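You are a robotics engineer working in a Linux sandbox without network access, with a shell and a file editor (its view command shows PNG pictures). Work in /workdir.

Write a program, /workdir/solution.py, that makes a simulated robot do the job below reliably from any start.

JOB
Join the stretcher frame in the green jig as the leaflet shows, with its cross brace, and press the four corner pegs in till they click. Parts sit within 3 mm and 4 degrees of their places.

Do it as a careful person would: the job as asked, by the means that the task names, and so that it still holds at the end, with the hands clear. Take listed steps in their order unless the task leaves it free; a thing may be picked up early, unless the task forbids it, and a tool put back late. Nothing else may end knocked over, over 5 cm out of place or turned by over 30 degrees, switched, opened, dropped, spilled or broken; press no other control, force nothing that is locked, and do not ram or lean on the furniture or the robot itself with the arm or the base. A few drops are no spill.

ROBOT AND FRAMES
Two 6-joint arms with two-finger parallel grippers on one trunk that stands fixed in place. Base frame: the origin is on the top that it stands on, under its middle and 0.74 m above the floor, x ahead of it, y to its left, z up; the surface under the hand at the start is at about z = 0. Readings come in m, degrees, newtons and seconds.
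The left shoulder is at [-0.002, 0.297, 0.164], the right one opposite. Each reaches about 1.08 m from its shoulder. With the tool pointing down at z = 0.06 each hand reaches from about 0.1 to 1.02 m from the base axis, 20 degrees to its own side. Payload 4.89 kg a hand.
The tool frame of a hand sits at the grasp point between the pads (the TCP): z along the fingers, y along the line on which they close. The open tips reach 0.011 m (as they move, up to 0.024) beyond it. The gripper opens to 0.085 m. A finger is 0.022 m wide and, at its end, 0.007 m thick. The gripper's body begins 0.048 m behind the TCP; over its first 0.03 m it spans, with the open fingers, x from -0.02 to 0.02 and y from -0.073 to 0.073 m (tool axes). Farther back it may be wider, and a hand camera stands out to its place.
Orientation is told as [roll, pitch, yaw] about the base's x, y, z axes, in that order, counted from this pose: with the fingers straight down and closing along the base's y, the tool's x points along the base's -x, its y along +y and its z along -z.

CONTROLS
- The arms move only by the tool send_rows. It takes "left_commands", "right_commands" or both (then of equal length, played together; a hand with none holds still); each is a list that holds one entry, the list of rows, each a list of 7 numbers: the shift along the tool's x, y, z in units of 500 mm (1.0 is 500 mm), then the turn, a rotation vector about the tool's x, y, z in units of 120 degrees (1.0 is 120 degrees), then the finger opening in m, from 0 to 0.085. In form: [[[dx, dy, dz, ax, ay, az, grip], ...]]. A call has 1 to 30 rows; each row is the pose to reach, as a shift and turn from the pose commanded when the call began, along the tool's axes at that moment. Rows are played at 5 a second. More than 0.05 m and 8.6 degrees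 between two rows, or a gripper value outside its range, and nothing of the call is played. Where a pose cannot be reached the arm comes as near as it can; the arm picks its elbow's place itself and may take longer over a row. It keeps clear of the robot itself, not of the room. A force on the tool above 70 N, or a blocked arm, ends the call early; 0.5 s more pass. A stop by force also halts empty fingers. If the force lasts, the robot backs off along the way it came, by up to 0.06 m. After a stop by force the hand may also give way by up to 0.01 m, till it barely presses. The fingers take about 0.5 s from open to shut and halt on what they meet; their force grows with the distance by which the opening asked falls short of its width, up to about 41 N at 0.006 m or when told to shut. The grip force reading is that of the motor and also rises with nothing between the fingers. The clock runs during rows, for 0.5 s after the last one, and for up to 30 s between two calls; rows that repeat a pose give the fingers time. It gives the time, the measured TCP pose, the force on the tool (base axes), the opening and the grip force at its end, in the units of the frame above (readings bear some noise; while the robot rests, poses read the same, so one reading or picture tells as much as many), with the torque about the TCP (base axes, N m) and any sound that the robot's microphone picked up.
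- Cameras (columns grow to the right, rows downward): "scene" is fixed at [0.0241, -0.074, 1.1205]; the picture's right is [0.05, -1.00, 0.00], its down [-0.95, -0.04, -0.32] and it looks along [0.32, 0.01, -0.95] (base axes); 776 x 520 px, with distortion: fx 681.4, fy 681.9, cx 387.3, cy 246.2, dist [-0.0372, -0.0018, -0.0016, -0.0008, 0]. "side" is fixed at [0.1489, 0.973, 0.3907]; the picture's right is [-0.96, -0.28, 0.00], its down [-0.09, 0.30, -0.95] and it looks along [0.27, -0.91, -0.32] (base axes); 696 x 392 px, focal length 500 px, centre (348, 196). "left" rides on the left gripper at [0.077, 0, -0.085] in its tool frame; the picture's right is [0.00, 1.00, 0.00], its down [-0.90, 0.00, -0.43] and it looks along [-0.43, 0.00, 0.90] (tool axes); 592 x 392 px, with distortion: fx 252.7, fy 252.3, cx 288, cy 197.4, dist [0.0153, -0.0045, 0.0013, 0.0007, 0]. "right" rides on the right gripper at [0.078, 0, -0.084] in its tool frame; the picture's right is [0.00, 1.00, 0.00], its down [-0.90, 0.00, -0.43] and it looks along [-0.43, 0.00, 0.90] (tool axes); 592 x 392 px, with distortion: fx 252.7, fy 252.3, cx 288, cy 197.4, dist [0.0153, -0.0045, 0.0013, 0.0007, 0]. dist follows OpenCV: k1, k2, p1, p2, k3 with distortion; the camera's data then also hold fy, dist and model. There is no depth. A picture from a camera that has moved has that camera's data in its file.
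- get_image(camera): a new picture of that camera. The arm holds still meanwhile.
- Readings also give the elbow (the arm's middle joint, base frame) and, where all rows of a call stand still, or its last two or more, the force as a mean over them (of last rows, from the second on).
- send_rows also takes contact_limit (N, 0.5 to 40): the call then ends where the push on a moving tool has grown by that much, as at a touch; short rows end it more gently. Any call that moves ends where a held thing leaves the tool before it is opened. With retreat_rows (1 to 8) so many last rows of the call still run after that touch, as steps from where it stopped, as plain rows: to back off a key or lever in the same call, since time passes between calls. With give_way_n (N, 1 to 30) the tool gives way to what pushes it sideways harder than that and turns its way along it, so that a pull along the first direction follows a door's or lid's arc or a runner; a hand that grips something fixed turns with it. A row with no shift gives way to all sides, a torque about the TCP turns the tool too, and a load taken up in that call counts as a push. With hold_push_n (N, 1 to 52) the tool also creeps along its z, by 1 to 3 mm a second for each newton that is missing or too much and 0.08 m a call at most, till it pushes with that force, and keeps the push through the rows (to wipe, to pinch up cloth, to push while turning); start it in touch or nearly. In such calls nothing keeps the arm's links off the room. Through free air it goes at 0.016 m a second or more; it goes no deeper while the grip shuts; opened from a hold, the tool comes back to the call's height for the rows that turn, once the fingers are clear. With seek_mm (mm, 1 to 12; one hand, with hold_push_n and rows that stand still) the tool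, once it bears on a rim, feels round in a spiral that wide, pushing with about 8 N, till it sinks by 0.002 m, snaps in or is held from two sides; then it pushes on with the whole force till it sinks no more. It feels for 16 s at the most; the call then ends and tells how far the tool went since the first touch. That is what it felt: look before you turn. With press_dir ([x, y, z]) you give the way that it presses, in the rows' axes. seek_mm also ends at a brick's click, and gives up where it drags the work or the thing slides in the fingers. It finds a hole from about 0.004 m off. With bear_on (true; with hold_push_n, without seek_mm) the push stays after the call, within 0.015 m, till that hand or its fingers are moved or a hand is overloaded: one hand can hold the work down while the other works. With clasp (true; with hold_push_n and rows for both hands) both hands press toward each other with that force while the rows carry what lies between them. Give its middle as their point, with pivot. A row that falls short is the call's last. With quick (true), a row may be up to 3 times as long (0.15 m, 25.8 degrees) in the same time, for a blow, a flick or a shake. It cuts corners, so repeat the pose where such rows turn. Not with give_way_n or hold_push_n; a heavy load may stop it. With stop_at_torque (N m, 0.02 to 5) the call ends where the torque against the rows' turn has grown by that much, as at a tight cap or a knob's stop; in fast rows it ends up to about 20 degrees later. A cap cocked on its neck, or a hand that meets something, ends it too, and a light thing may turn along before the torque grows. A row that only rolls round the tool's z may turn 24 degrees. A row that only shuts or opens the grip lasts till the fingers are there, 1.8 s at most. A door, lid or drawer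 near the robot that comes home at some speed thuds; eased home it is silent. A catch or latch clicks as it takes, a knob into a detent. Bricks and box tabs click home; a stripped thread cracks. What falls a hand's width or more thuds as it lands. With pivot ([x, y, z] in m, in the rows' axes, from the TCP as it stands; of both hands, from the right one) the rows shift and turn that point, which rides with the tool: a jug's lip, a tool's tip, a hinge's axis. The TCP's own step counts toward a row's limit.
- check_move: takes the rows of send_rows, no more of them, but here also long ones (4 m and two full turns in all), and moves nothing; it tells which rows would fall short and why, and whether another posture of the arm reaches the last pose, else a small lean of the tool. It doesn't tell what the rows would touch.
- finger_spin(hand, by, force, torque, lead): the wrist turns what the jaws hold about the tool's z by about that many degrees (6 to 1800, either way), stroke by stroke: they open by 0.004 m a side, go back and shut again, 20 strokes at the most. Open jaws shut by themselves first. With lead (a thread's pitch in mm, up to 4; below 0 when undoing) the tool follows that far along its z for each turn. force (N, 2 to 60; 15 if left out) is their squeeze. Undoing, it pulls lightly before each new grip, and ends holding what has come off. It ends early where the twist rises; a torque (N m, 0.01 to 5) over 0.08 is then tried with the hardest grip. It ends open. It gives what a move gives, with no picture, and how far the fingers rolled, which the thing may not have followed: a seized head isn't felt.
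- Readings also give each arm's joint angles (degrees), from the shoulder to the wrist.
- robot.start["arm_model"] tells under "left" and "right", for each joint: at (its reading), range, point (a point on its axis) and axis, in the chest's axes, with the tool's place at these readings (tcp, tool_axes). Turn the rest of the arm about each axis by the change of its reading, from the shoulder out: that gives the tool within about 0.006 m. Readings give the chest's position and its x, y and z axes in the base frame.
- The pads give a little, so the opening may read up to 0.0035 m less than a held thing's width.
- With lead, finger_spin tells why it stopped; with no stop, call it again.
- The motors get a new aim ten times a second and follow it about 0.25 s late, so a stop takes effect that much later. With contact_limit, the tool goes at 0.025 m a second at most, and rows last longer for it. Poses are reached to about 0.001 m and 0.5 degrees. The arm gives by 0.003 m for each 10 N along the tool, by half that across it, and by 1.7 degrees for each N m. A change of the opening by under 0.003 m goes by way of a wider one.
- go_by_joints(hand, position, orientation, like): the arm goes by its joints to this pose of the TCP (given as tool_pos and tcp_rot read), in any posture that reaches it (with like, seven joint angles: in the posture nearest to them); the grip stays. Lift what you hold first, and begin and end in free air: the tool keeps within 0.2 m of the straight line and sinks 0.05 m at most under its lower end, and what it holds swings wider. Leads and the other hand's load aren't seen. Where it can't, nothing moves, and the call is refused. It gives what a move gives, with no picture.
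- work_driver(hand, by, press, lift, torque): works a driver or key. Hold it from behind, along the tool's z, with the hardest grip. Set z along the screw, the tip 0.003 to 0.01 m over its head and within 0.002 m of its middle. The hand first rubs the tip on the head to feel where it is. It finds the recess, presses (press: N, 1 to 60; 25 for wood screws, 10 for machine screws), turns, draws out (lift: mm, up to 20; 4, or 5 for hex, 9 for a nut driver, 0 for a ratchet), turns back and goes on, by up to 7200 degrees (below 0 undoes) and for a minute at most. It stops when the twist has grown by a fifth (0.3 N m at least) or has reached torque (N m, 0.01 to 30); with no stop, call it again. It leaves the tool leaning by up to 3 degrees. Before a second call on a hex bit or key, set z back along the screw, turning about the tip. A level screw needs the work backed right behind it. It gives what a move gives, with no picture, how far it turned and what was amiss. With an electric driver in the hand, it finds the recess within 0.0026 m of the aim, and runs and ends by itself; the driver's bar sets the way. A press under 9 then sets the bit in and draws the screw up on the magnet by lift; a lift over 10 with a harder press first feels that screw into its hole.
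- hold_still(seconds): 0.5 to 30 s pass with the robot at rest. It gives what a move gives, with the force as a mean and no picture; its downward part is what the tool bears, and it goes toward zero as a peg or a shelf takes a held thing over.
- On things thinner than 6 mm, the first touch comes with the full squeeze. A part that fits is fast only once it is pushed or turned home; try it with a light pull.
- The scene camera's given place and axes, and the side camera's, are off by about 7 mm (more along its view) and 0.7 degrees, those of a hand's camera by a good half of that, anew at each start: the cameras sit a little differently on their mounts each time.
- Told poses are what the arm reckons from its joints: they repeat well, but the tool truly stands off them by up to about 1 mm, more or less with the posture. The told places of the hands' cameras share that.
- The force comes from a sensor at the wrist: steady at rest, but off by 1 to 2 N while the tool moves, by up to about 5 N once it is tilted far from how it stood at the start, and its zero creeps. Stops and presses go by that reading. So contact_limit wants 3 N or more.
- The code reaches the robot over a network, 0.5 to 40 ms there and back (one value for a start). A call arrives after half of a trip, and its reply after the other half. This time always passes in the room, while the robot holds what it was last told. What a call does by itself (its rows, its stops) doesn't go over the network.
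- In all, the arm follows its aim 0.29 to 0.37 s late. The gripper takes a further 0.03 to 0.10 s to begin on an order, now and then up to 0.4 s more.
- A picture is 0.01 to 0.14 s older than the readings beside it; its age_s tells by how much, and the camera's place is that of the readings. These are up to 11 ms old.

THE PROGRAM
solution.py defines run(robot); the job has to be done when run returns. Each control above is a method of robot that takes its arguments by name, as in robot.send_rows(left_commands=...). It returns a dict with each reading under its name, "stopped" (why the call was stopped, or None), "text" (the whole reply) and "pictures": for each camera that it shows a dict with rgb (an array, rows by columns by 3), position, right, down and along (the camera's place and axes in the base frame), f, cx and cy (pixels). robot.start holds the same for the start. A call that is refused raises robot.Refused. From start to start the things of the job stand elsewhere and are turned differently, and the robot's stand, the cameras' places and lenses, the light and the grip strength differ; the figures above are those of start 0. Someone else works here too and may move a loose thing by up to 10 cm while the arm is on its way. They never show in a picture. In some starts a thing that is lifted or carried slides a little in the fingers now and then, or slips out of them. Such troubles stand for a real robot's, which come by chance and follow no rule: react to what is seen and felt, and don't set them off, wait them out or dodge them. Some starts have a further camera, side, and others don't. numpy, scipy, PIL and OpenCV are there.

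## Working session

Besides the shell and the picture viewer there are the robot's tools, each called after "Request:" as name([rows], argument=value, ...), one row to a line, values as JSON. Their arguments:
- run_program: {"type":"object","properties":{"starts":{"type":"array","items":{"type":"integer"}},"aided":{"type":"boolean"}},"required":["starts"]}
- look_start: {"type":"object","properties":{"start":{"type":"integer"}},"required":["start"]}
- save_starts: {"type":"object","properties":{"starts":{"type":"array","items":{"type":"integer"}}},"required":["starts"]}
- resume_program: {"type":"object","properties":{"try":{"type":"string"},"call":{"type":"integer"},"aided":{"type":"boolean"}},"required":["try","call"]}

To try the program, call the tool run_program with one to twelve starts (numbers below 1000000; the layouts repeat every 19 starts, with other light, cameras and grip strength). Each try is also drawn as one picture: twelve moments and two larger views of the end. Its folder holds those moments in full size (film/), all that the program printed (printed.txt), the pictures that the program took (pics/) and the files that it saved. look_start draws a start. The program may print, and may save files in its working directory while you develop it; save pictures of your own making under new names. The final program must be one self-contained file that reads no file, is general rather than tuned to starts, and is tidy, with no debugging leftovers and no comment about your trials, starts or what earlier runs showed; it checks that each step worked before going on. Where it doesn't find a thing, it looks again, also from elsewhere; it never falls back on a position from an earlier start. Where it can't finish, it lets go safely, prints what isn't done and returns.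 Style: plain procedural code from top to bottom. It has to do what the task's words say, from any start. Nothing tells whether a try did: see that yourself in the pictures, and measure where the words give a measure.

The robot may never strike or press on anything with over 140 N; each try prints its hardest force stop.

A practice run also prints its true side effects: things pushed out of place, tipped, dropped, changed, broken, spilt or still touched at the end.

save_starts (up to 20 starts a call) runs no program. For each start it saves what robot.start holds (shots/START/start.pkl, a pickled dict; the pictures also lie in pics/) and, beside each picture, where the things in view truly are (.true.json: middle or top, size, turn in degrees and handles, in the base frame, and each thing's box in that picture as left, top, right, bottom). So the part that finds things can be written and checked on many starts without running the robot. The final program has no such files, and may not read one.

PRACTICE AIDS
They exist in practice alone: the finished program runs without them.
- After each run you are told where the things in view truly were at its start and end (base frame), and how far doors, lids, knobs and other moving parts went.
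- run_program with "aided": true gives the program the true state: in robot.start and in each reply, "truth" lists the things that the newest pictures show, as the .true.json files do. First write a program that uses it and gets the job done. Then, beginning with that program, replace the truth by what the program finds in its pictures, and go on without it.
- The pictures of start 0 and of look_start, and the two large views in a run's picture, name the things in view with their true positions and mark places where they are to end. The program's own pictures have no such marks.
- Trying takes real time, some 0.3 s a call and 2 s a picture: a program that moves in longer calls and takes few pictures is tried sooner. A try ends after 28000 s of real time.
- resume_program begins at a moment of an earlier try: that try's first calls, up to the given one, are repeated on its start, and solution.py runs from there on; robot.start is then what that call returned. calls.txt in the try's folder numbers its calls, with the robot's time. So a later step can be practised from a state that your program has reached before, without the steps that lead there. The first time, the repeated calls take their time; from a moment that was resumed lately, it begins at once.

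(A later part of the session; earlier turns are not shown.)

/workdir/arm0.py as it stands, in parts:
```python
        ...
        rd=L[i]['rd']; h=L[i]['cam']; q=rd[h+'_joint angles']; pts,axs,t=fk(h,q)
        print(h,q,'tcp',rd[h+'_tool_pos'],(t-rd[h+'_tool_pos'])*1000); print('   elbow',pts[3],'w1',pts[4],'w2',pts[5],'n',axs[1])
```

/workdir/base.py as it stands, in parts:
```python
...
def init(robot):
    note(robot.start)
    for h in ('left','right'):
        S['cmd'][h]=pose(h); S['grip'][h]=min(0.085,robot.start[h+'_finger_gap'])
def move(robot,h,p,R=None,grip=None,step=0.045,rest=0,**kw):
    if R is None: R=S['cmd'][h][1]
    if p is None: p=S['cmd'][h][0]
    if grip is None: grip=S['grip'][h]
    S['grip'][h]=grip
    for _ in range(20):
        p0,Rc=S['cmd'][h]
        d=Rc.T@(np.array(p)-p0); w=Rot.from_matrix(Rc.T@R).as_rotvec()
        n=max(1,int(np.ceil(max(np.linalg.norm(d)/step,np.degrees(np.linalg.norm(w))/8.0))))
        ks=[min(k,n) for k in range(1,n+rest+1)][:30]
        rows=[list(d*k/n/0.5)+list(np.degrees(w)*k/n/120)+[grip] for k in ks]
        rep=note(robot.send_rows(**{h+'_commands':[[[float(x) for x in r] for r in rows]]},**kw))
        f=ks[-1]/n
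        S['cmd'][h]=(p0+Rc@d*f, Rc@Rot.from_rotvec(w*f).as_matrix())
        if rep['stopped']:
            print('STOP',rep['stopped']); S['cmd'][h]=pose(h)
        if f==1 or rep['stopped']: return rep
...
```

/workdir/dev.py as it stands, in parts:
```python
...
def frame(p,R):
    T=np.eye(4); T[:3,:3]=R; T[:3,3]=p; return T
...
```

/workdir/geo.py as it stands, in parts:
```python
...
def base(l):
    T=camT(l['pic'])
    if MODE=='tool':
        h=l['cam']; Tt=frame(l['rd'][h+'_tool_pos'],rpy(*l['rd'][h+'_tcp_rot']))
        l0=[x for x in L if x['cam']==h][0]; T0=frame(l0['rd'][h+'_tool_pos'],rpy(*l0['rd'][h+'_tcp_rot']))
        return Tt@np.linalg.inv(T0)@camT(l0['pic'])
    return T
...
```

View /workdir/tmp/a.png

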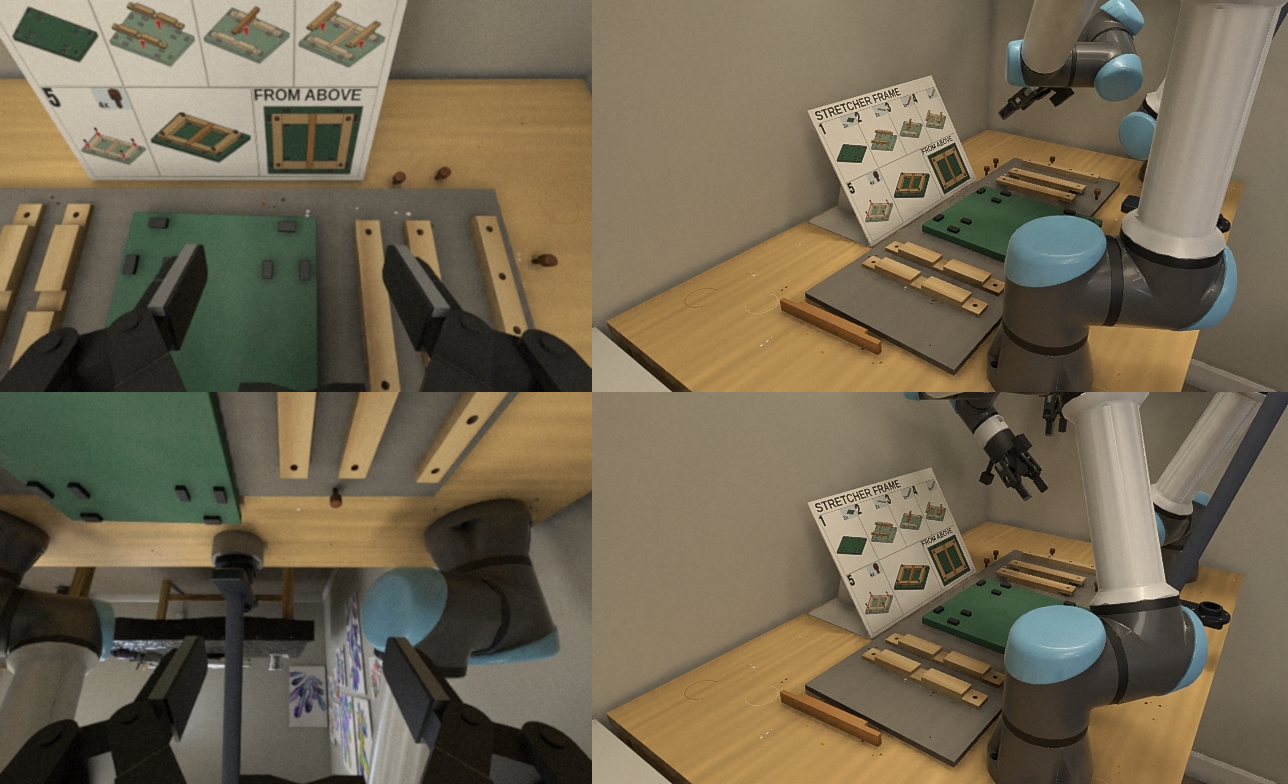

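```bash
mkdir -p /workdir/src; cd /workdir; cat > src/p1_shapes.py <<'EOF'
"""Joins the stretcher frame in its jig: long bars, cross brace, short bars, corner pegs.

Lengths are in metres and angles in degrees. A pose is a 4 x 4 matrix in the base frame,
unless it is said to be relative to something else. Parts are found by fitting the edges of
their shapes to the hand cameras' pictures.
"""
from itertools import product
from types import SimpleNamespace as Record

import cv2
import numpy as np
from scipy.optimize import least_squares
from scipy.spatial.transform import Rotation

HANDS = ("left", "right")
OTHER = {"left": "right", "right": "left"}


class Setback(Exception):
    """A step did not work out. It can be tried again after a new look."""


# ---------------------------------------------------------------- poses

def pose(position=(0, 0, 0), rotation=np.eye(3)):
    matrix = np.eye(4)
    matrix[:3, :3], matrix[:3, 3] = rotation, position
    return matrix


def shift(x=0.0, y=0.0, z=0.0):
    return pose((x, y, z))


def turn(axis, degrees):
    i, j = {"x": (1, 2), "y": (2, 0), "z": (0, 1)}[axis]
    matrix = np.eye(4)
    matrix[i, i] = matrix[j, j] = np.cos(np.radians(degrees))
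    matrix[j, i] = np.sin(np.radians(degrees))
    matrix[i, j] = -matrix[j, i]
    return matrix


def from_twist(twist):
    return pose(twist[:3], Rotation.from_rotvec(twist[3:]).as_matrix())


def to_twist(matrix):
    return np.concatenate([matrix[:3, 3], Rotation.from_matrix(matrix[:3, :3]).as_rotvec()])


def inverse(matrix):
    return np.linalg.inv(matrix)


def apply(matrix, points):
    """The points moved by a pose, or by each of a stack of poses."""
    moved = np.asarray(points, float) @ np.swapaxes(matrix[..., :3, :3], -1, -2)
    return moved + (matrix[:3, 3] if matrix.ndim == 2 else matrix[..., None, :3, 3])


def length(vectors):
    return np.sqrt(np.sum(np.square(vectors), axis=-1))


def unit(vectors):
    return vectors / (length(vectors)[..., None] + 1e-12)


def heading(matrix):
    return np.degrees(np.arctan2(matrix[1, 0], matrix[0, 0]))


def apart(first, second):
    """Distance and angle between two poses."""
    twist = to_twist(inverse(first) @ second)
    return length(twist[:3]), np.degrees(length(twist[3:]))


DOWN = turn("y", 180)


# ---------------------------------------------------------------- shapes
# A shape has boxes that fill it and edge samples: point, tangent and the normals of both faces.

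def box(x, y, z):
    """A box from its three ranges; a single number is a half width."""
    return np.transpose([sorted(r) if np.ndim(r) else (-r, r) for r in (x, y, z)])


def line_samples(start, end, face_a, face_b, spacing):
    start, end = np.array(start, float), np.array(end, float)
    count = max(1, round(length(end - start) / spacing))
    return [(start + (end - start) * (k + 0.6) / (count + 0.2), unit(end - start), face_a, face_b)
            for k in range(count)]


def prism_samples(profile, sides, spacing):
    """The convex edges of a counterclockwise (x, z) profile that is drawn out along y."""
    corners = np.array([(x, 0, z) for x, z in profile], float)
    runs = unit(np.roll(corners, -1, axis=0) - corners)
    faces = np.cross((0, 1, 0), runs)
    samples = []
    for k, corner in enumerate(corners):
        following = corners[(k + 1) % len(corners)]
        for y, outward in zip(sides, (-1, 1)):
            samples += line_samples(corner + (0, y, 0), following + (0, y, 0),
                                    faces[k], (0, outward, 0), spacing)
        if runs[k - 1] @ faces[k] > 0:
            samples += line_samples(corner + (0, sides[0], 0), corner + (0, sides[1], 0),
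                                    faces[k - 1], faces[k], spacing * 0.6)
    return samples


def box_samples(corners, spacing):
    (x0, y0, z0), (x1, y1, z1) = corners
    return prism_samples([(x0, z0), (x1, z0), (x1, z1), (x0, z1)], (y0, y1), spacing)


def radial(degrees):
    return np.array([np.cos(np.radians(degrees)), np.sin(np.radians(degrees)), 0.0])


def hole_samples(x, z, radius, up):
    return [((x, 0, z) + radius * radial(a), radial(a + 90), (0, 0, up), (0, 0, up))
            for a in range(0, 360, 45)]


def cylinder_samples(radius, low, high):
    samples = []
    for a in range(0, 360, 20):
        for z, up in ((low, -1), (high, 1)):
            samples.append((radius * radial(a) + (0, 0, z), radial(a + 90), radial(a), (0, 0, up)))
        samples += line_samples(radius * radial(a) + (0, 0, low), radius * radial(a) + (0, 0, high),
                                radial(a - 10), radial(a + 10), 0.003)
    return samples


def cylinder_boxes(radius, low, high):
    return [box(*(radius * radial(a)[:2]), (low, high)) for a in (20, 45, 70)]


def make_shape(name, boxes, samples, tone=None):
    """With a tone, only the outline is used: that mix of red, green and blue is higher inside."""
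    boxes = np.array(boxes)
    bounds = np.array([boxes[:, 0].min(axis=0), boxes[:, 1].max(axis=0)])
    return Record(name=name, boxes=boxes, bounds=bounds, samples=np.array(samples, float), tone=tone)


def bar_shape(name, half_length, half_width, lap_side, notch=0.0, hole=0.0):
    """A bar along x whose ends are cut to half its thickness on the side lap_side (+1: top)."""
    shoulder, h = half_length - LAP, BAR_HEIGHT / 2
    steps = [(half_length, 0), (shoulder, 0), (shoulder, h)]
    if notch:
        steps += [(notch, h), (notch, 0)]
    profile = [(half_length, -h)] + steps + [(-x, z) for x, z in steps[::-1]] + [(-half_length, -h)]
    profile = [(x, z * lap_side) for x, z in profile[::lap_side]]
    samples = prism_samples(profile, (-half_width, half_width), 0.011)
    boxes = [box(half_length, half_width, (-h * lap_side, 0))]
    for end in (-1, 1):
        inner = notch if notch else -shoulder
        boxes.append(box((end * inner, end * shoulder), half_width, h))
        if hole:
            samples += hole_samples(end * (half_length - half_width), 0, hole, lap_side)
            samples += hole_samples(end * (half_length - half_width), -h * lap_side, hole, -lap_side)
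    return make_shape(name, boxes, samples)


BAR_HEIGHT, LAP = 0.018, 0.0325
CORNER_X, CORNER_Y = 0.111, 0.0855
LONG_BAR = bar_shape("long bar", 0.127, 0.016, 1, notch=0.0117, hole=0.0042)
SHORT_BAR = bar_shape("short bar", 0.1015, 0.016, -1, hole=0.0045)
BRACE = bar_shape("cross brace", 0.1015, 0.011, -1)

# The peg's origin is under its head, and its z points from the shaft to the head.
HEAD_RADIUS, HEAD_HEIGHT, SHAFT_RADIUS, SHAFT_LENGTH = 0.008, 0.011, 0.004, 0.016
PEG_CYLINDERS = ((HEAD_RADIUS, 0, HEAD_HEIGHT), (SHAFT_RADIUS, -SHAFT_LENGTH, 0))
PEG = make_shape("peg", [b for c in PEG_CYLINDERS for b in cylinder_boxes(*c)],
                 [s for c in PEG_CYLINDERS for s in cylinder_samples(*c)], tone=(0.2, -1.0, 0.0))

# The origins of jig and board are in the middle of their top faces.
BOARD_HEIGHT, PLATE_HEIGHT, BLOCK_HEIGHT = 0.014, 0.020, 0.008
PLATE_BOX = box(0.1495, 0.1245, (-PLATE_HEIGHT, 0))
BLOCK_BOXES = [box((sx * x0, sx * x1), (sy * y0, sy * y1), (0, BLOCK_HEIGHT))
               for sx, sy in product((-1, 1), repeat=2)
               for x0, x1, y0, y1 in ((0.068, 0.090, 0.1025, 0.1145), (0.068, 0.090, 0.0565, 0.0685),
                                      (0.128, 0.140, 0.0745, 0.0965))]
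PLATE = make_shape("jig", [PLATE_BOX], box_samples(PLATE_BOX, 0.02), tone=(-1.0, 1.0, 0.0))
BLOCKS = make_shape("jig blocks", BLOCK_BOXES, [s for b in BLOCK_BOXES for s in box_samples(b, 0.008)],
                    tone=(1.0, -1.0, 0.0))
BOARD_BOX = box(0.155, 0.4, (-BOARD_HEIGHT, 0))
RACK_BOX = box(0.1015, (-0.367, -0.341), (0, 0.018))
BOARD = make_shape("board", [BOARD_BOX], box_samples(BOARD_BOX, 0.02), tone=(-1.0, 0.0, 1.0))
RACK = make_shape("peg rack", [RACK_BOX], box_samples(RACK_BOX, 0.012))
LEAFLET_HALF_WIDTH, LEAFLET_HEIGHT, LEAFLET_LEAN = 0.21, 0.305, 30.0


def fingertip_reach(opening):
    """How far the fingertips stand beyond the TCP; they swing on links as they open."""
    return 0.024 - 0.0572 + np.sqrt(0.0572 ** 2 - (opening / 2 - 0.006) ** 2)


def gripper_boxes(opening):
    """The fingers, their links and the gripper's body, in the tool's frame."""
    half, tip = opening / 2, fingertip_reach(opening)
    boxes = [box(0.021, 0.04, (-0.08, -0.048))]
    for side in (-1, 1):
        boxes += [box(0.011, (side * half, side * (half + 0.0075)), (tip - 0.038, tip)),
                  box(0.011, (side * half, side * (half + 0.016)), (tip - 0.040, tip - 0.016)),
                  box(0.02, (side * half * 0.6, side * (half + 0.030)), (tip - 0.06, tip - 0.036)),
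                  box(0.02, (side * 0.01, side * (0.062 + half * 0.26)), (-0.09, tip - 0.055))]
    return np.array(boxes)


def box_distance(points, boxes):
    """Signed distance from each point to the nearest box."""
    beyond = np.maximum(boxes[:, 0] - points[..., None, :], points[..., None, :] - boxes[:, 1])
    return (length(np.maximum(beyond, 0)) + np.minimum(beyond.max(axis=-1), 0)).min(axis=-1)


def surface_points(boxes, spacing):
    """Points that cover the faces of the boxes."""
    points = []
    for low, high in boxes:
        ticks = [np.linspace(a, b, int((b - a) / spacing) + 2) for a, b in zip(low, high)]
        grid = np.stack(np.meshgrid(*ticks), axis=-1).reshape(-1, 3)
        points.append(grid[(np.isclose(grid, low) | np.isclose(grid, high)).any(axis=1)])
    return np.concatenate(points)


def rays_hit(points, target, boxes, behind=False):
    """Whether a box lies between each point and the target or, with behind, anywhere on that line."""
    rays = (target - points)[:, None, :] + 1e-12
    first = (boxes[:, 0] + 0.0002 - points[:, None, :]) / rays
    second = (boxes[:, 1] - 0.0002 - points[:, None, :]) / rays
    enter, leave = np.minimum(first, second).max(axis=-1), np.maximum(first, second).min(axis=-1)
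    return ((enter < leave) & (enter < 1) & (behind | (leave > 0))).any(axis=1)


def thing(shape, place):
    return Record(shape=shape, pose=place, score=0.0)


def jig_things(jig, joined=()):
    """The jig at a pose, with the parts that have been joined in it."""
    return [thing(PLATE, jig), thing(BLOCKS, jig)] + [thing(p.shape, jig @ p.pose) for p in joined]


def known_things(world, leave_out=None):
    """Everything that is known to lie on the table."""
    fixed = [thing(BOARD, world.board), thing(RACK, world.board)] + jig_things(world.jig, world.joined)
    return fixed + [part for part in world.loose if part is not leave_out]


def distance_to_things(points, things):
    """Distance from each point to the nearest of the things or to the table."""
    nearest = points[..., 2]
    for item in things:
        nearest = np.minimum(nearest, box_distance(apply(inverse(item.pose), points), item.shape.boxes))
    return nearest


EOF
cat > src/p2_arms.py <<'EOF'
# ---------------------------------------------------------------- the arms
# A posture is six joint angles: pan, shoulder, elbow and three of the wrist. The right arm is
# the mirror image of the left one.

ARM_BASE = np.array([0.06, 0.42, 0.1638])
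UPPER_ARM, FOREARM, WRIST_OFFSET, WRIST_LINK, TOOL_LENGTH = 0.425, 0.392, 0.134, 0.1, 0.242
JOINT_LOW = np.array([-165, -90, 12, -62, 22, -170])
JOINT_HIGH = np.array([165, 105, 156, 268, 158, 170])
MIRROR = {"left": np.eye(4), "right": np.diag([1.0, -1.0, 1.0, 1.0])}
UP = np.array([0.0, 0.0, 1.0])
CAMERA_IN_TOOL = np.array([0.077, 0.0, -0.085])
RESTING = np.array([-8.0, -12.0, 104.0, 92.0, 90.0, 0.0])
FOLDED = np.array([70.0, 0.0, 30.0, 30.0, 90.0, 0.0])
ROOM_MARGIN, ARM_MARGIN = 0.015, 0.02


def pan_axes(pan):
    """The level directions in which the arm reaches and in which its shoulder stands out."""
    sine, cosine, zero = np.sin(pan), np.cos(pan), np.zeros_like(pan)
    return np.stack([cosine, -sine, zero], axis=-1), np.stack([-sine, -cosine, zero], axis=-1)


def arm_links(hand, postures):
    """For each posture: the tool's pose, and the links as (start, end, radius)."""
    pan, shoulder, elbow, bend, twist, roll = np.radians(np.atleast_2d(postures)).T[:, :, None]
    out, side = pan_axes(pan[:, 0])
    lean = shoulder + elbow - bend
    base = np.broadcast_to(ARM_BASE, out.shape)
    knee = base + UPPER_ARM * (np.sin(shoulder) * out + np.cos(shoulder) * UP)
    wrist = knee + FOREARM * (np.sin(shoulder + elbow) * out + np.cos(shoulder + elbow) * UP)
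    link = np.cos(lean) * out - np.sin(lean) * UP
    z = np.cos(twist) * side - np.sin(twist) * (np.cos(lean) * UP + np.sin(lean) * out)
    x = np.sin(roll) * np.cross(z, link) - np.cos(roll) * link
    bend_point = wrist + WRIST_OFFSET * side
    twist_point = bend_point + WRIST_LINK * link
    tool = np.tile(np.eye(4), (len(out), 1, 1))
    tool[:, :3] = np.stack([x, np.cross(z, x), z, twist_point + TOOL_LENGTH * z], axis=-1)
    links = [(base - 0.13 * UP, base + 0.02 * UP, 0.07), (base, base + 0.145 * side, 0.062),
             (base + 0.138 * side, knee + 0.138 * side, 0.052),
             (knee + 0.015 * side, knee + 0.145 * side, 0.062),
             (knee + 0.007 * side, wrist + 0.007 * side, 0.046), (wrist - 0.008 * side, bend_point, 0.047),
             (bend_point - 0.015 * link, twist_point, 0.045),
             (twist_point - 0.015 * z, twist_point + 0.15 * z, 0.042)]
    flip = np.diag(MIRROR[hand])[:3]
    return MIRROR[hand] @ tool @ MIRROR[hand], [(a * flip, b * flip, radius) for a, b, radius in links]


def postures_for(hand, tools):
    """The elbow-up posture for each pose of the tool; NaN where there is none within the limits."""
    tools = MIRROR[hand] @ np.reshape(tools, (-1, 4, 4)) @ MIRROR[hand]
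    x, z = tools[:, :3, 0], tools[:, :3, 2]
    reach = tools[:, :3, 3] - TOOL_LENGTH * z - ARM_BASE
    with np.errstate(invalid="ignore"):
        pan = np.arctan2(-reach[:, 1], reach[:, 0]) - np.arcsin(WRIST_OFFSET / length(reach[:, :2]))
        out, side = pan_axes(pan)
        lean = np.arctan2(-np.sum(z * out, axis=1), -z[:, 2])
        link = np.cos(lean)[:, None] * out - np.sin(lean)[:, None] * UP
        wrist = reach - WRIST_LINK * link
        far, high = np.sum(wrist * out, axis=1), wrist[:, 2]
        elbow = np.arccos((far ** 2 + high ** 2 - UPPER_ARM ** 2 - FOREARM ** 2) / (2 * UPPER_ARM * FOREARM))
        shoulder = np.arctan2(far, high) - np.arctan2(FOREARM * np.sin(elbow), UPPER_ARM + FOREARM * np.cos(elbow))
        twist = np.arccos(np.sum(z * side, axis=1))
        roll = np.arctan2(np.sum(x * np.cross(z, link), axis=1), -np.sum(x * link, axis=1))
    return np.degrees(np.stack([pan, shoulder, elbow, shoulder + elbow - lean, twist, roll], axis=1))


def within_limits(postures):
    return ((postures >= JOINT_LOW) & (postures <= JOINT_HIGH)).all(axis=-1)


def arm_spheres(hand, postures, opening):
    """Spheres that cover the arm and its gripper: centres, radii and the number of each one's link."""
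    tools, links = arm_links(hand, postures)
    centres, radii, numbers = [], [], []
    for number, (start, end, radius) in enumerate(links):
        count = int(length(end[0] - start[0]) / 0.045) + 2
        centres.append(start[:, None] + (end - start)[:, None] * np.linspace(0, 1, count)[:, None])
        radii += [radius] * count
        numbers += [number] * count
    half, tip = opening / 2, fingertip_reach(opening)
    gripper = [(0, 0, -0.068, 0.028), (0.045, 0, -0.11, 0.022), (0.083, 0, -0.098, 0.024)]
    for side in (-1, 1):
        gripper += [(0, side * (half + 0.004), tip - 0.010, 0.013), (0, side * (half + 0.008), tip - 0.03, 0.016),
                    (0, side * (half * 0.6 + 0.026), -0.05, 0.025)]
    centres.append(apply(tools, np.array(gripper)[:, :3]))
    radii += [sphere[3] for sphere in gripper]
    numbers += [len(links)] * len(gripper)
    return np.concatenate(centres, axis=1), np.array(radii), np.array(numbers)


def sphere_gaps(centres, radii, other_centres, other_radii):
    squares = (np.sum(centres ** 2, axis=-1)[..., :, None] + np.sum(other_centres ** 2, axis=-1)[..., None, :]
               - 2 * centres @ np.swapaxes(other_centres, -1, -2))
    return (np.sqrt(np.maximum(squares, 0)) - radii[:, None] - other_radii).min(axis=(-1, -2))


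def distance_to_room(world, points):
    """Distance from each point to the walls, the leaflet and the post between the arms."""
    walls = np.minimum(points[..., 1] - world.right_wall, world.far_wall - points[..., 0])
    sheet = box((0, 0.2), world.leaflet_half_width, (0, LEAFLET_HEIGHT))
    leaflet = box_distance(apply(inverse(world.leaflet @ turn("y", LEAFLET_LEAN)), points), sheet[None])
    foot = box_distance(points, box((-0.13, 0.07), 0.045, (0, 0.12))[None])
    pole = box_distance(apply(turn("y", 15), points), box((-0.05, 0.04), 0.03, (0, 1.2))[None])
    return np.minimum(np.minimum(walls, leaflet), np.minimum(foot, pole))


def load_spheres(world, hand, tools):
    """Spheres round the part that the hand holds."""
    shape = world.held[hand].shape
    along = np.linspace(shape.bounds[0, 0] + 0.008, shape.bounds[1, 0] - 0.008, 1 if shape is PEG else 9)
    centres = apply(tools @ world.held[hand].pose, [(x, 0, 0) for x in along])
    return centres, np.full(len(along), 0.018)


def spare_room(world, hand, postures, other_posture=None, opening=None):
    """For each posture, by how much the arm stays clear of everything beyond the margins.

    The fingers and their load are left to finger_room as far as the things on the table go.
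    """
    postures = np.atleast_2d(postures)
    valid = ~np.isnan(postures).any(axis=1)
    postures = np.where(valid[:, None], postures, RESTING)
    other = OTHER[hand]
    opening = world.opening[hand] if opening is None else opening
    centres, radii, numbers = arm_spheres(hand, postures, opening)
    moving, tool_end, lower_arm = numbers >= 2, numbers >= 6, numbers <= 2
    bulky = moving & (radii > 0.02)
    others = arm_spheres(other, posture(world, other) if other_posture is None else other_posture,
                         world.opening[other])
    gaps = [(distance_to_room(world, centres[:, moving]) - radii[moving]).min(axis=1) - ROOM_MARGIN,
            (centres[:, bulky, 2] - radii[bulky]).min(axis=1) - 0.045,
            sphere_gaps(centres[:, tool_end], radii[tool_end], centres[:, lower_arm], radii[lower_arm]) - ARM_MARGIN,
            sphere_gaps(centres[:, numbers == 8], radii[numbers == 8], centres[:, numbers == 4], radii[numbers == 4])
            - ARM_MARGIN,
            sphere_gaps(centres, radii, others[0], others[1]) - ARM_MARGIN,
            np.minimum(postures - JOINT_LOW, JOINT_HIGH - postures).min(axis=1) * 0.004]
    if world.held[hand]:
        load, load_radii = load_spheres(world, hand, arm_links(hand, postures)[0])
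        gaps += [(distance_to_room(world, load) - load_radii).min(axis=1) - 0.003,
                 sphere_gaps(load, load_radii, centres[:, numbers <= 4], radii[numbers <= 4]) - 0.005,
                 sphere_gaps(load, load_radii, others[0], others[1]) - 0.005]
    return np.where(valid, np.min(gaps, axis=0), -1.0)


def travel_room(world, hand, postures):
    """Like spare_room, with the fingers and their load kept well above the table's things."""
    tools = arm_links(hand, postures)[0]
    half, tip = world.opening[hand] / 2 + 0.008, fingertip_reach(world.opening[hand])
    low = apply(tools, [(x, y, tip) for x in (-0.011, 0.011) for y in (-half, half)])[..., 2].min(axis=1)
    if world.held[hand]:
        low = np.minimum(low, load_spheres(world, hand, tools)[0][..., 2].min(axis=1) - 0.016)
    return np.minimum(spare_room(world, hand, postures), low - 0.068)


# ---------------------------------------------------------------- moving

def tool_pose(world, hand):
    rotation = Rotation.from_euler("xyz", world.readings[hand + "_tcp_rot"], degrees=True).as_matrix()
    return pose(world.readings[hand + "_tool_pos"], rotation) @ DOWN


def posture(world, hand):
    return postures_for(hand, tool_pose(world, hand))[0]


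def finger_gap(world, hand):
    return world.readings[hand + "_finger_gap"]


def as_rows(world, hand, tools):
    back = inverse(tool_pose(world, hand))
    scale = np.array([0.5] * 3 + [np.radians(120)] * 3)
    return {hand + "_commands": [[(to_twist(back @ tool) / scale).tolist() + [world.opening[hand]] for tool in tools]]}


def play(world, hand, tools, **options):
    """Moves the tool through the poses and lets it settle. Tells whether it was stopped."""
    tools = list(tools) + [tools[-1]] * 2
    while tools:
        count = len(tools) if len(tools) <= 20 else 18
        world.readings = world.robot.send_rows(**as_rows(world, hand, tools[:count]), **options)
        world.heard += str(world.readings.get("heard", ""))
        if world.readings["stopped"]:
            return True
        tools = tools[count:]
    return False


def poses_between(start, goal, step=0.04):
    distance, angle = apart(start, goal)
    count = int(max(distance / step, angle / 7)) + 1
    twist = to_twist(inverse(start) @ goal)
    return [start @ from_twist(twist * k / count) for k in range(1, count + 1)]


def move_straight(world, hand, goal, step=0.04, **options):
    return play(world, hand, poses_between(tool_pose(world, hand), goal, step), **options)


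def move_exactly(world, hand, goal):
    """A short straight move, corrected till the readings agree with the goal."""
    for _ in range(3):
        distance, angle = apart(tool_pose(world, hand), goal)
        if distance < 0.00025 and angle < 0.12:
            break
        if move_straight(world, hand, goal, step=0.02):
            raise Setback("a short move was stopped")


def set_opening(world, hand, opening):
    world.opening[hand] = float(opening)
    play(world, hand, [tool_pose(world, hand)])


def postures_along(waypoints):
    legs = [np.linspace(a, b, int(np.abs(b - a).max() / 2.5) + 2)[1:] for a, b in zip(waypoints, waypoints[1:])]
    return np.concatenate([waypoints[:1]] + legs)


def find_route(world, hand, goal):
    """Postures that lead to the goal posture clear of everything, or None."""
    start = posture(world, hand)
    allowed = np.minimum(travel_room(world, hand, np.array([start, goal])), 0) - 0.002
    generator = np.random.default_rng(0)
    routes = [np.array([start, goal])]
    for spread, stops in ((6, 1), (15, 1), (15, 2), (30, 1), (30, 2), (45, 2)):
        between = np.linspace(start, goal, stops + 2)
        detours = generator.normal(0, spread, (60, stops + 2, 6)) * (1, 0.6, 1, 1, 0.4, 0.4)
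        detours[:, :, 3] += detours[:, :, 1] + detours[:, :, 2] - 0.6 * detours[:, :, 3]
        detours[:, [0, -1]] = 0
        group = between + detours
        clear = (travel_room(world, hand, group[:, 1:-1].reshape(-1, 6)) > 0).reshape(len(group), -1).all(axis=1)
        routes += sorted(group[clear], key=lambda route: length(np.diff(route, axis=0)).sum())
    for route in routes:
        postures = postures_along(route)
        from_ends = np.abs(postures[:, None] - route[[0, -1]]).max(axis=2)
        needed = np.minimum(allowed + from_ends * 0.0002, -0.002).min(axis=1)
        if (travel_room(world, hand, postures) >= needed).all():
            return postures
    return None


def follow_route(world, hand, postures):
    tools = arm_links(hand, postures)[0]
    kept = [tool_pose(world, hand)]
    for here, ahead in zip(tools, tools[1:]):
        distance, angle = apart(kept[-1], ahead)
        if distance > 0.045 or angle > 7.8:
            kept += poses_between(kept[-1], here, 0.046)
    kept += poses_between(kept[-1], tools[-1], 0.046)
    if play(world, hand, kept[1:]) or apart(tool_pose(world, hand), tools[-1])[0] > 0.006:
        raise Setback("the %s arm did not get through: %s" % (hand, world.readings["stopped"]))


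def go_to_posture(world, hand, goal):
    route = find_route(world, hand, goal)
    if route is None:
        raise Setback("there is no clear way for the %s arm" % hand)
    follow_route(world, hand, route)


def travel(world, hand, tool, then=()):
    """Takes the tool to a pose, after moving the other arm aside if it is in the way there or then."""
    postures = postures_for(hand, [tool, *then])
    other = OTHER[hand]
    best = spare_room(world, hand, postures, FOLDED).min()
    for aside in (None, RESTING, FOLDED):
        if spare_room(world, hand, postures, aside).min() < min(best, 0.01):
            continue
        if aside is not None:
            go_to_posture(world, other, aside)
        route = find_route(world, hand, postures[0])
        if route is not None:
            return follow_route(world, hand, route)
    raise Setback("there is no clear way for the %s arm" % hand)


EOF
cat > tk.py <<'EOF'
import pickle,time
exec(open('src/p1_shapes.py').read()+open('src/p2_arms.py').read())
np.set_printoptions(precision=3,suppress=True,linewidth=200)
L=pickle.load(open('tmp/log18.pkl','rb'))
w=Record(readings=None,opening={'left':.085,'right':.085},held={'left':None,'right':None},right_wall=-0.545,far_wall=0.69,leaflet=shift(0.48,0.098),leaflet_half_width=0.21)
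for l in L[:36:3]+L[33:]:
    w.readings=l['rd'];h=l['cam']; q=posture(w,h); T=arm_links(h,q)[0][0]
    print(h,q-np.delete(l['rd'][h+'_joint angles'],2),np.round(apart(T,tool_pose(w,h)),5),spare_room(w,h,q))
for h in HANDS: print(arm_links(h,RESTING)[0][0,:3,3],arm_links(h,FOLDED)[0][0,:3,3],spare_room(w,h,np.array([RESTING,FOLDED]),RESTING))
w.readings=L[0]['rd']; t=time.time(); r=find_route(w,'right',FOLDED); print(time.time()-t,None if r is None else r[::8])
print([len(s.samples) for s in (LONG_BAR,SHORT_BAR,BRACE,PEG,PLATE,BLOCKS,BOARD)])
for s in (LONG_BAR,SHORT_BAR,PLATE):
    P=s.samples; print(box_distance(P[:,0]+0.001*(P[:,2]+P[:,3]),s.boxes).min(), box_distance(P[:,0]-0.001*(P[:,2]+P[:,3]),s.boxes).max())
EOF
python3 tk.py
```

```text
left [ 0.035 -0.009 -0.041  0.033  0.055 -0.065] [0. 0.] [0.067]
left [ 0.041 -0.02  -0.09  -0.023  0.049  0.016] [0. 0.] [0.042]
left [ 0.077  0.025 -0.007 -0.027  0.017 -0.023] [0. 0.] [0.067]
left [ 0.104 -0.106  0.037 -0.07   0.117  0.076] [0. 0.] [0.011]
left [-0.033  0.035 -0.041  0.017  0.054  0.068] [0. 0.] [0.037]
left [ 0.068 -0.014 -0.081 -0.006  0.079  0.103] [0. 0.] [0.02]
left [-0.019 -0.051 -0.066 -0.105  0.025 -0.048] [0. 0.] [0.048]
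right [-0.046 -0.079  0.044  0.065  0.     0.054] [0. 0.] [0.067]
right [-0.018 -0.03  -0.055 -0.026  0.003 -0.04 ] [0. 0.] [0.067]
right [-0.08  -0.051  0.006 -0.031  0.012 -0.08 ] [0. 0.] [0.024]
right [-0.039  0.013  0.016 -0.071  0.    -0.039] [0. 0.] [0.027]
right [ 0.027  0.036 -0.058 -0.074 -0.068  0.008] [0. 0.] [0.014]
right [ 0.027  0.036 -0.058 -0.074 -0.068  0.008] [0. 0.] [0.014]
right [ 0.003 -0.026 -0.067 -0.009  0.037 -0.006] [0. 0.] [-0.012]
right [ 0.017  0.005 -0.033 -0.148 -0.014  0.037] [0. 0.] [-0.022]
[0.478 0.343 0.324] [0.035 0.096 0.686] [0.067 0.064]
[ 0.478 -0.343  0.324] [ 0.035 -0.096  0.686] [0.013 0.053]
0.03851890563964844 [[-17.057 -23.351 108.021  84.671  90.    -17.057]
 [  2.842 -18.014  90.188  72.174  90.    -13.158]
 [ 22.741 -12.676  72.355  59.678  90.     -9.259]
 [ 42.639  -7.339  54.521  47.182  90.     -5.361]
 [ 62.538  -2.002  36.688  34.686  90.     -1.462]]
[178, 144, 100, 234, 148, 352, 336]
0.0014142135622727749 -0.0009999999998888884
0.0014142135622727749 -0.0009999999998888953
0.0014142135623353843 -0.000999999999950013
```

```bash
cd /workdir; ls; ls src runs tmp; cat src/p1_shapes.py
```

```text
arm0.py
base.py
dev.py
geo.py
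pics
runs
shots
solution.py
src
start0
tk.py
tmp
runs:
002_start0
003_start18
004_start18
005_start18

src:
p1_shapes.py
p2_arms.py

tmp:
a.png
b.png
c.png
geo.pkl
log18.pkl
log18b.pkl
m0.png
m1.png
m2.png
m3.png
m4.png
"""Joins the stretcher frame in its jig: long bars, cross brace, short bars, corner pegs.

Lengths are in metres and angles in degrees. A pose is a 4 x 4 matrix in the base frame,
unless it is said to be relative to something else. Parts are found by fitting the edges of
their shapes to the hand cameras' pictures.
"""
from itertools import product
from types import SimpleNamespace as Record

import cv2
import numpy as np
from scipy.optimize import least_squares
from scipy.spatial.transform import Rotation

HANDS = ("left", "right")
OTHER = {"left": "right", "right": "left"}


class Setback(Exception):
    """A step did not work out. It can be tried again after a new look."""


# ---------------------------------------------------------------- poses

def pose(position=(0, 0, 0), rotation=np.eye(3)):
    matrix = np.eye(4)
    matrix[:3, :3], matrix[:3, 3] = rotation, position
    return matrix


def shift(x=0.0, y=0.0, z=0.0):
    return pose((x, y, z))


def turn(axis, degrees):
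    i, j = {"x": (1, 2), "y": (2, 0), "z": (0, 1)}[axis]
    matrix = np.eye(4)
    matrix[i, i] = matrix[j, j] = np.cos(np.radians(degrees))
    matrix[j, i] = np.sin(np.radians(degrees))
    matrix[i, j] = -matrix[j, i]
    return matrix


def from_twist(twist):
    return pose(twist[:3], Rotation.from_rotvec(twist[3:]).as_matrix())


def to_twist(matrix):
    return np.concatenate([matrix[:3, 3], Rotation.from_matrix(matrix[:3, :3]).as_rotvec()])


def inverse(matrix):
    return np.linalg.inv(matrix)


def apply(matrix, points):
    """The points moved by a pose, or by each of a stack of poses."""
    moved = np.asarray(points, float) @ np.swapaxes(matrix[..., :3, :3], -1, -2)
    return moved + (matrix[:3, 3] if matrix.ndim == 2 else matrix[..., None, :3, 3])


def length(vectors):
    return np.sqrt(np.sum(np.square(vectors), axis=-1))


def unit(vectors):
    return vectors / (length(vectors)[..., None] + 1e-12)


def heading(matrix):
    return np.degrees(np.arctan2(matrix[1, 0], matrix[0, 0]))


def apart(first, second):
    """Distance and angle between two poses."""
    twist = to_twist(inverse(first) @ second)
    return length(twist[:3]), np.degrees(length(twist[3:]))


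DOWN = turn("y", 180)


# ---------------------------------------------------------------- shapes
# A shape has boxes that fill it and edge samples: point, tangent and the normals of both faces.

def box(x, y, z):
    """A box from its three ranges; a single number is a half width."""
    return np.transpose([sorted(r) if np.ndim(r) else (-r, r) for r in (x, y, z)])


def line_samples(start, end, face_a, face_b, spacing):
    start, end = np.array(start, float), np.array(end, float)
    count = max(1, round(length(end - start) / spacing))
    return [(start + (end - start) * (k + 0.6) / (count + 0.2), unit(end - start), face_a, face_b)
            for k in range(count)]


def prism_samples(profile, sides, spacing):
    """The convex edges of a counterclockwise (x, z) profile that is drawn out along y."""
    corners = np.array([(x, 0, z) for x, z in profile], float)
    runs = unit(np.roll(corners, -1, axis=0) - corners)
    faces = np.cross((0, 1, 0), runs)
    samples = []
    for k, corner in enumerate(corners):
        following = corners[(k + 1) % len(corners)]
        for y, outward in zip(sides, (-1, 1)):
            samples += line_samples(corner + (0, y, 0), following + (0, y, 0),
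                                    faces[k], (0, outward, 0), spacing)
        if runs[k - 1] @ faces[k] > 0:
            samples += line_samples(corner + (0, sides[0], 0), corner + (0, sides[1], 0),
                                    faces[k - 1], faces[k], spacing * 0.6)
    return samples


def box_samples(corners, spacing):
    (x0, y0, z0), (x1, y1, z1) = corners
    return prism_samples([(x0, z0), (x1, z0), (x1, z1), (x0, z1)], (y0, y1), spacing)


def radial(degrees):
    return np.array([np.cos(np.radians(degrees)), np.sin(np.radians(degrees)), 0.0])


def hole_samples(x, z, radius, up):
    return [((x, 0, z) + radius * radial(a), radial(a + 90), (0, 0, up), (0, 0, up))
            for a in range(0, 360, 45)]


def cylinder_samples(radius, low, high):
    samples = []
    for a in range(0, 360, 20):
        for z, up in ((low, -1), (high, 1)):
            samples.append((radius * radial(a) + (0, 0, z), radial(a + 90), radial(a), (0, 0, up)))
        samples += line_samples(radius * radial(a) + (0, 0, low), radius * radial(a) + (0, 0, high),
                                radial(a - 10), radial(a + 10), 0.003)
    return samples


def cylinder_boxes(radius, low, high):
    return [box(*(radius * radial(a)[:2]), (low, high)) for a in (20, 45, 70)]


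def make_shape(name, boxes, samples, tone=None):
    """With a tone, only the outline is used: that mix of red, green and blue is higher inside."""
    boxes = np.array(boxes)
    bounds = np.array([boxes[:, 0].min(axis=0), boxes[:, 1].max(axis=0)])
    return Record(name=name, boxes=boxes, bounds=bounds, samples=np.array(samples, float), tone=tone)


def bar_shape(name, half_length, half_width, lap_side, notch=0.0, hole=0.0):
    """A bar along x whose ends are cut to half its thickness on the side lap_side (+1: top)."""
    shoulder, h = half_length - LAP, BAR_HEIGHT / 2
    steps = [(half_length, 0), (shoulder, 0), (shoulder, h)]
    if notch:
        steps += [(notch, h), (notch, 0)]
    profile = [(half_length, -h)] + steps + [(-x, z) for x, z in steps[::-1]] + [(-half_length, -h)]
    profile = [(x, z * lap_side) for x, z in profile[::lap_side]]
    samples = prism_samples(profile, (-half_width, half_width), 0.011)
    boxes = [box(half_length, half_width, (-h * lap_side, 0))]
    for end in (-1, 1):
        inner = notch if notch else -shoulder
        boxes.append(box((end * inner, end * shoulder), half_width, h))
        if hole:
            samples += hole_samples(end * (half_length - half_width), 0, hole, lap_side)
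            samples += hole_samples(end * (half_length - half_width), -h * lap_side, hole, -lap_side)
    return make_shape(name, boxes, samples)


BAR_HEIGHT, LAP = 0.018, 0.0325
CORNER_X, CORNER_Y = 0.111, 0.0855
LONG_BAR = bar_shape("long bar", 0.127, 0.016, 1, notch=0.0117, hole=0.0042)
SHORT_BAR = bar_shape("short bar", 0.1015, 0.016, -1, hole=0.0045)
BRACE = bar_shape("cross brace", 0.1015, 0.011, -1)

# The peg's origin is under its head, and its z points from the shaft to the head.
HEAD_RADIUS, HEAD_HEIGHT, SHAFT_RADIUS, SHAFT_LENGTH = 0.008, 0.011, 0.004, 0.016
PEG_CYLINDERS = ((HEAD_RADIUS, 0, HEAD_HEIGHT), (SHAFT_RADIUS, -SHAFT_LENGTH, 0))
PEG = make_shape("peg", [b for c in PEG_CYLINDERS for b in cylinder_boxes(*c)],
                 [s for c in PEG_CYLINDERS for s in cylinder_samples(*c)], tone=(0.2, -1.0, 0.0))

# The origins of jig and board are in the middle of their top faces.
BOARD_HEIGHT, PLATE_HEIGHT, BLOCK_HEIGHT = 0.014, 0.020, 0.008
PLATE_BOX = box(0.1495, 0.1245, (-PLATE_HEIGHT, 0))
BLOCK_BOXES = [box((sx * x0, sx * x1), (sy * y0, sy * y1), (0, BLOCK_HEIGHT))
               for sx, sy in product((-1, 1), repeat=2)
               for x0, x1, y0, y1 in ((0.068, 0.090, 0.1025, 0.1145), (0.068, 0.090, 0.0565, 0.0685),
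                                      (0.128, 0.140, 0.0745, 0.0965))]
PLATE = make_shape("jig", [PLATE_BOX], box_samples(PLATE_BOX, 0.02), tone=(-1.0, 1.0, 0.0))
BLOCKS = make_shape("jig blocks", BLOCK_BOXES, [s for b in BLOCK_BOXES for s in box_samples(b, 0.008)],
                    tone=(1.0, -1.0, 0.0))
BOARD_BOX = box(0.155, 0.4, (-BOARD_HEIGHT, 0))
RACK_BOX = box(0.1015, (-0.367, -0.341), (0, 0.018))
BOARD = make_shape("board", [BOARD_BOX], box_samples(BOARD_BOX, 0.02), tone=(-1.0, 0.0, 1.0))
RACK = make_shape("peg rack", [RACK_BOX], box_samples(RACK_BOX, 0.012))
LEAFLET_HALF_WIDTH, LEAFLET_HEIGHT, LEAFLET_LEAN = 0.21, 0.305, 30.0


def fingertip_reach(opening):
    """How far the fingertips stand beyond the TCP; they swing on links as they open."""
    return 0.024 - 0.0572 + np.sqrt(0.0572 ** 2 - (opening / 2 - 0.006) ** 2)


def gripper_boxes(opening):
    """The fingers, their links and the gripper's body, in the tool's frame."""
    half, tip = opening / 2, fingertip_reach(opening)
    boxes = [box(0.021, 0.04, (-0.08, -0.048))]
    for side in (-1, 1):
        boxes += [box(0.011, (side * half, side * (half + 0.0075)), (tip - 0.038, tip)),
                  box(0.011, (side * half, side * (half + 0.016)), (tip - 0.040, tip - 0.016)),
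                  box(0.02, (side * half * 0.6, side * (half + 0.030)), (tip - 0.06, tip - 0.036)),
                  box(0.02, (side * 0.01, side * (0.062 + half * 0.26)), (-0.09, tip - 0.055))]
    return np.array(boxes)


def box_distance(points, boxes):
    """Signed distance from each point to the nearest box."""
    beyond = np.maximum(boxes[:, 0] - points[..., None, :], points[..., None, :] - boxes[:, 1])
    return (length(np.maximum(beyond, 0)) + np.minimum(beyond.max(axis=-1), 0)).min(axis=-1)


def surface_points(boxes, spacing):
    """Points that cover the faces of the boxes."""
    points = []
    for low, high in boxes:
        ticks = [np.linspace(a, b, int((b - a) / spacing) + 2) for a, b in zip(low, high)]
        grid = np.stack(np.meshgrid(*ticks), axis=-1).reshape(-1, 3)
        points.append(grid[(np.isclose(grid, low) | np.isclose(grid, high)).any(axis=1)])
    return np.concatenate(points)


def rays_hit(points, target, boxes, behind=False):
    """Whether a box lies between each point and the target or, with behind, anywhere on that line."""
    rays = (target - points)[:, None, :] + 1e-12
    first = (boxes[:, 0] + 0.0002 - points[:, None, :]) / rays
    second = (boxes[:, 1] - 0.0002 - points[:, None, :]) / rays
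    enter, leave = np.minimum(first, second).max(axis=-1), np.maximum(first, second).min(axis=-1)
    return ((enter < leave) & (enter < 1) & (behind | (leave > 0))).any(axis=1)


def thing(shape, place):
    return Record(shape=shape, pose=place, score=0.0)


def jig_things(jig, joined=()):
    """The jig at a pose, with the parts that have been joined in it."""
    return [thing(PLATE, jig), thing(BLOCKS, jig)] + [thing(p.shape, jig @ p.pose) for p in joined]


def known_things(world, leave_out=None):
    """Everything that is known to lie on the table."""
    fixed = [thing(BOARD, world.board), thing(RACK, world.board)] + jig_things(world.jig, world.joined)
    return fixed + [part for part in world.loose if part is not leave_out]


def distance_to_things(points, things):
    """Distance from each point to the nearest of the things or to the table."""
    nearest = points[..., 2]
    for item in things:
        nearest = np.minimum(nearest, box_distance(apply(inverse(item.pose), points), item.shape.boxes))
    return nearest
```

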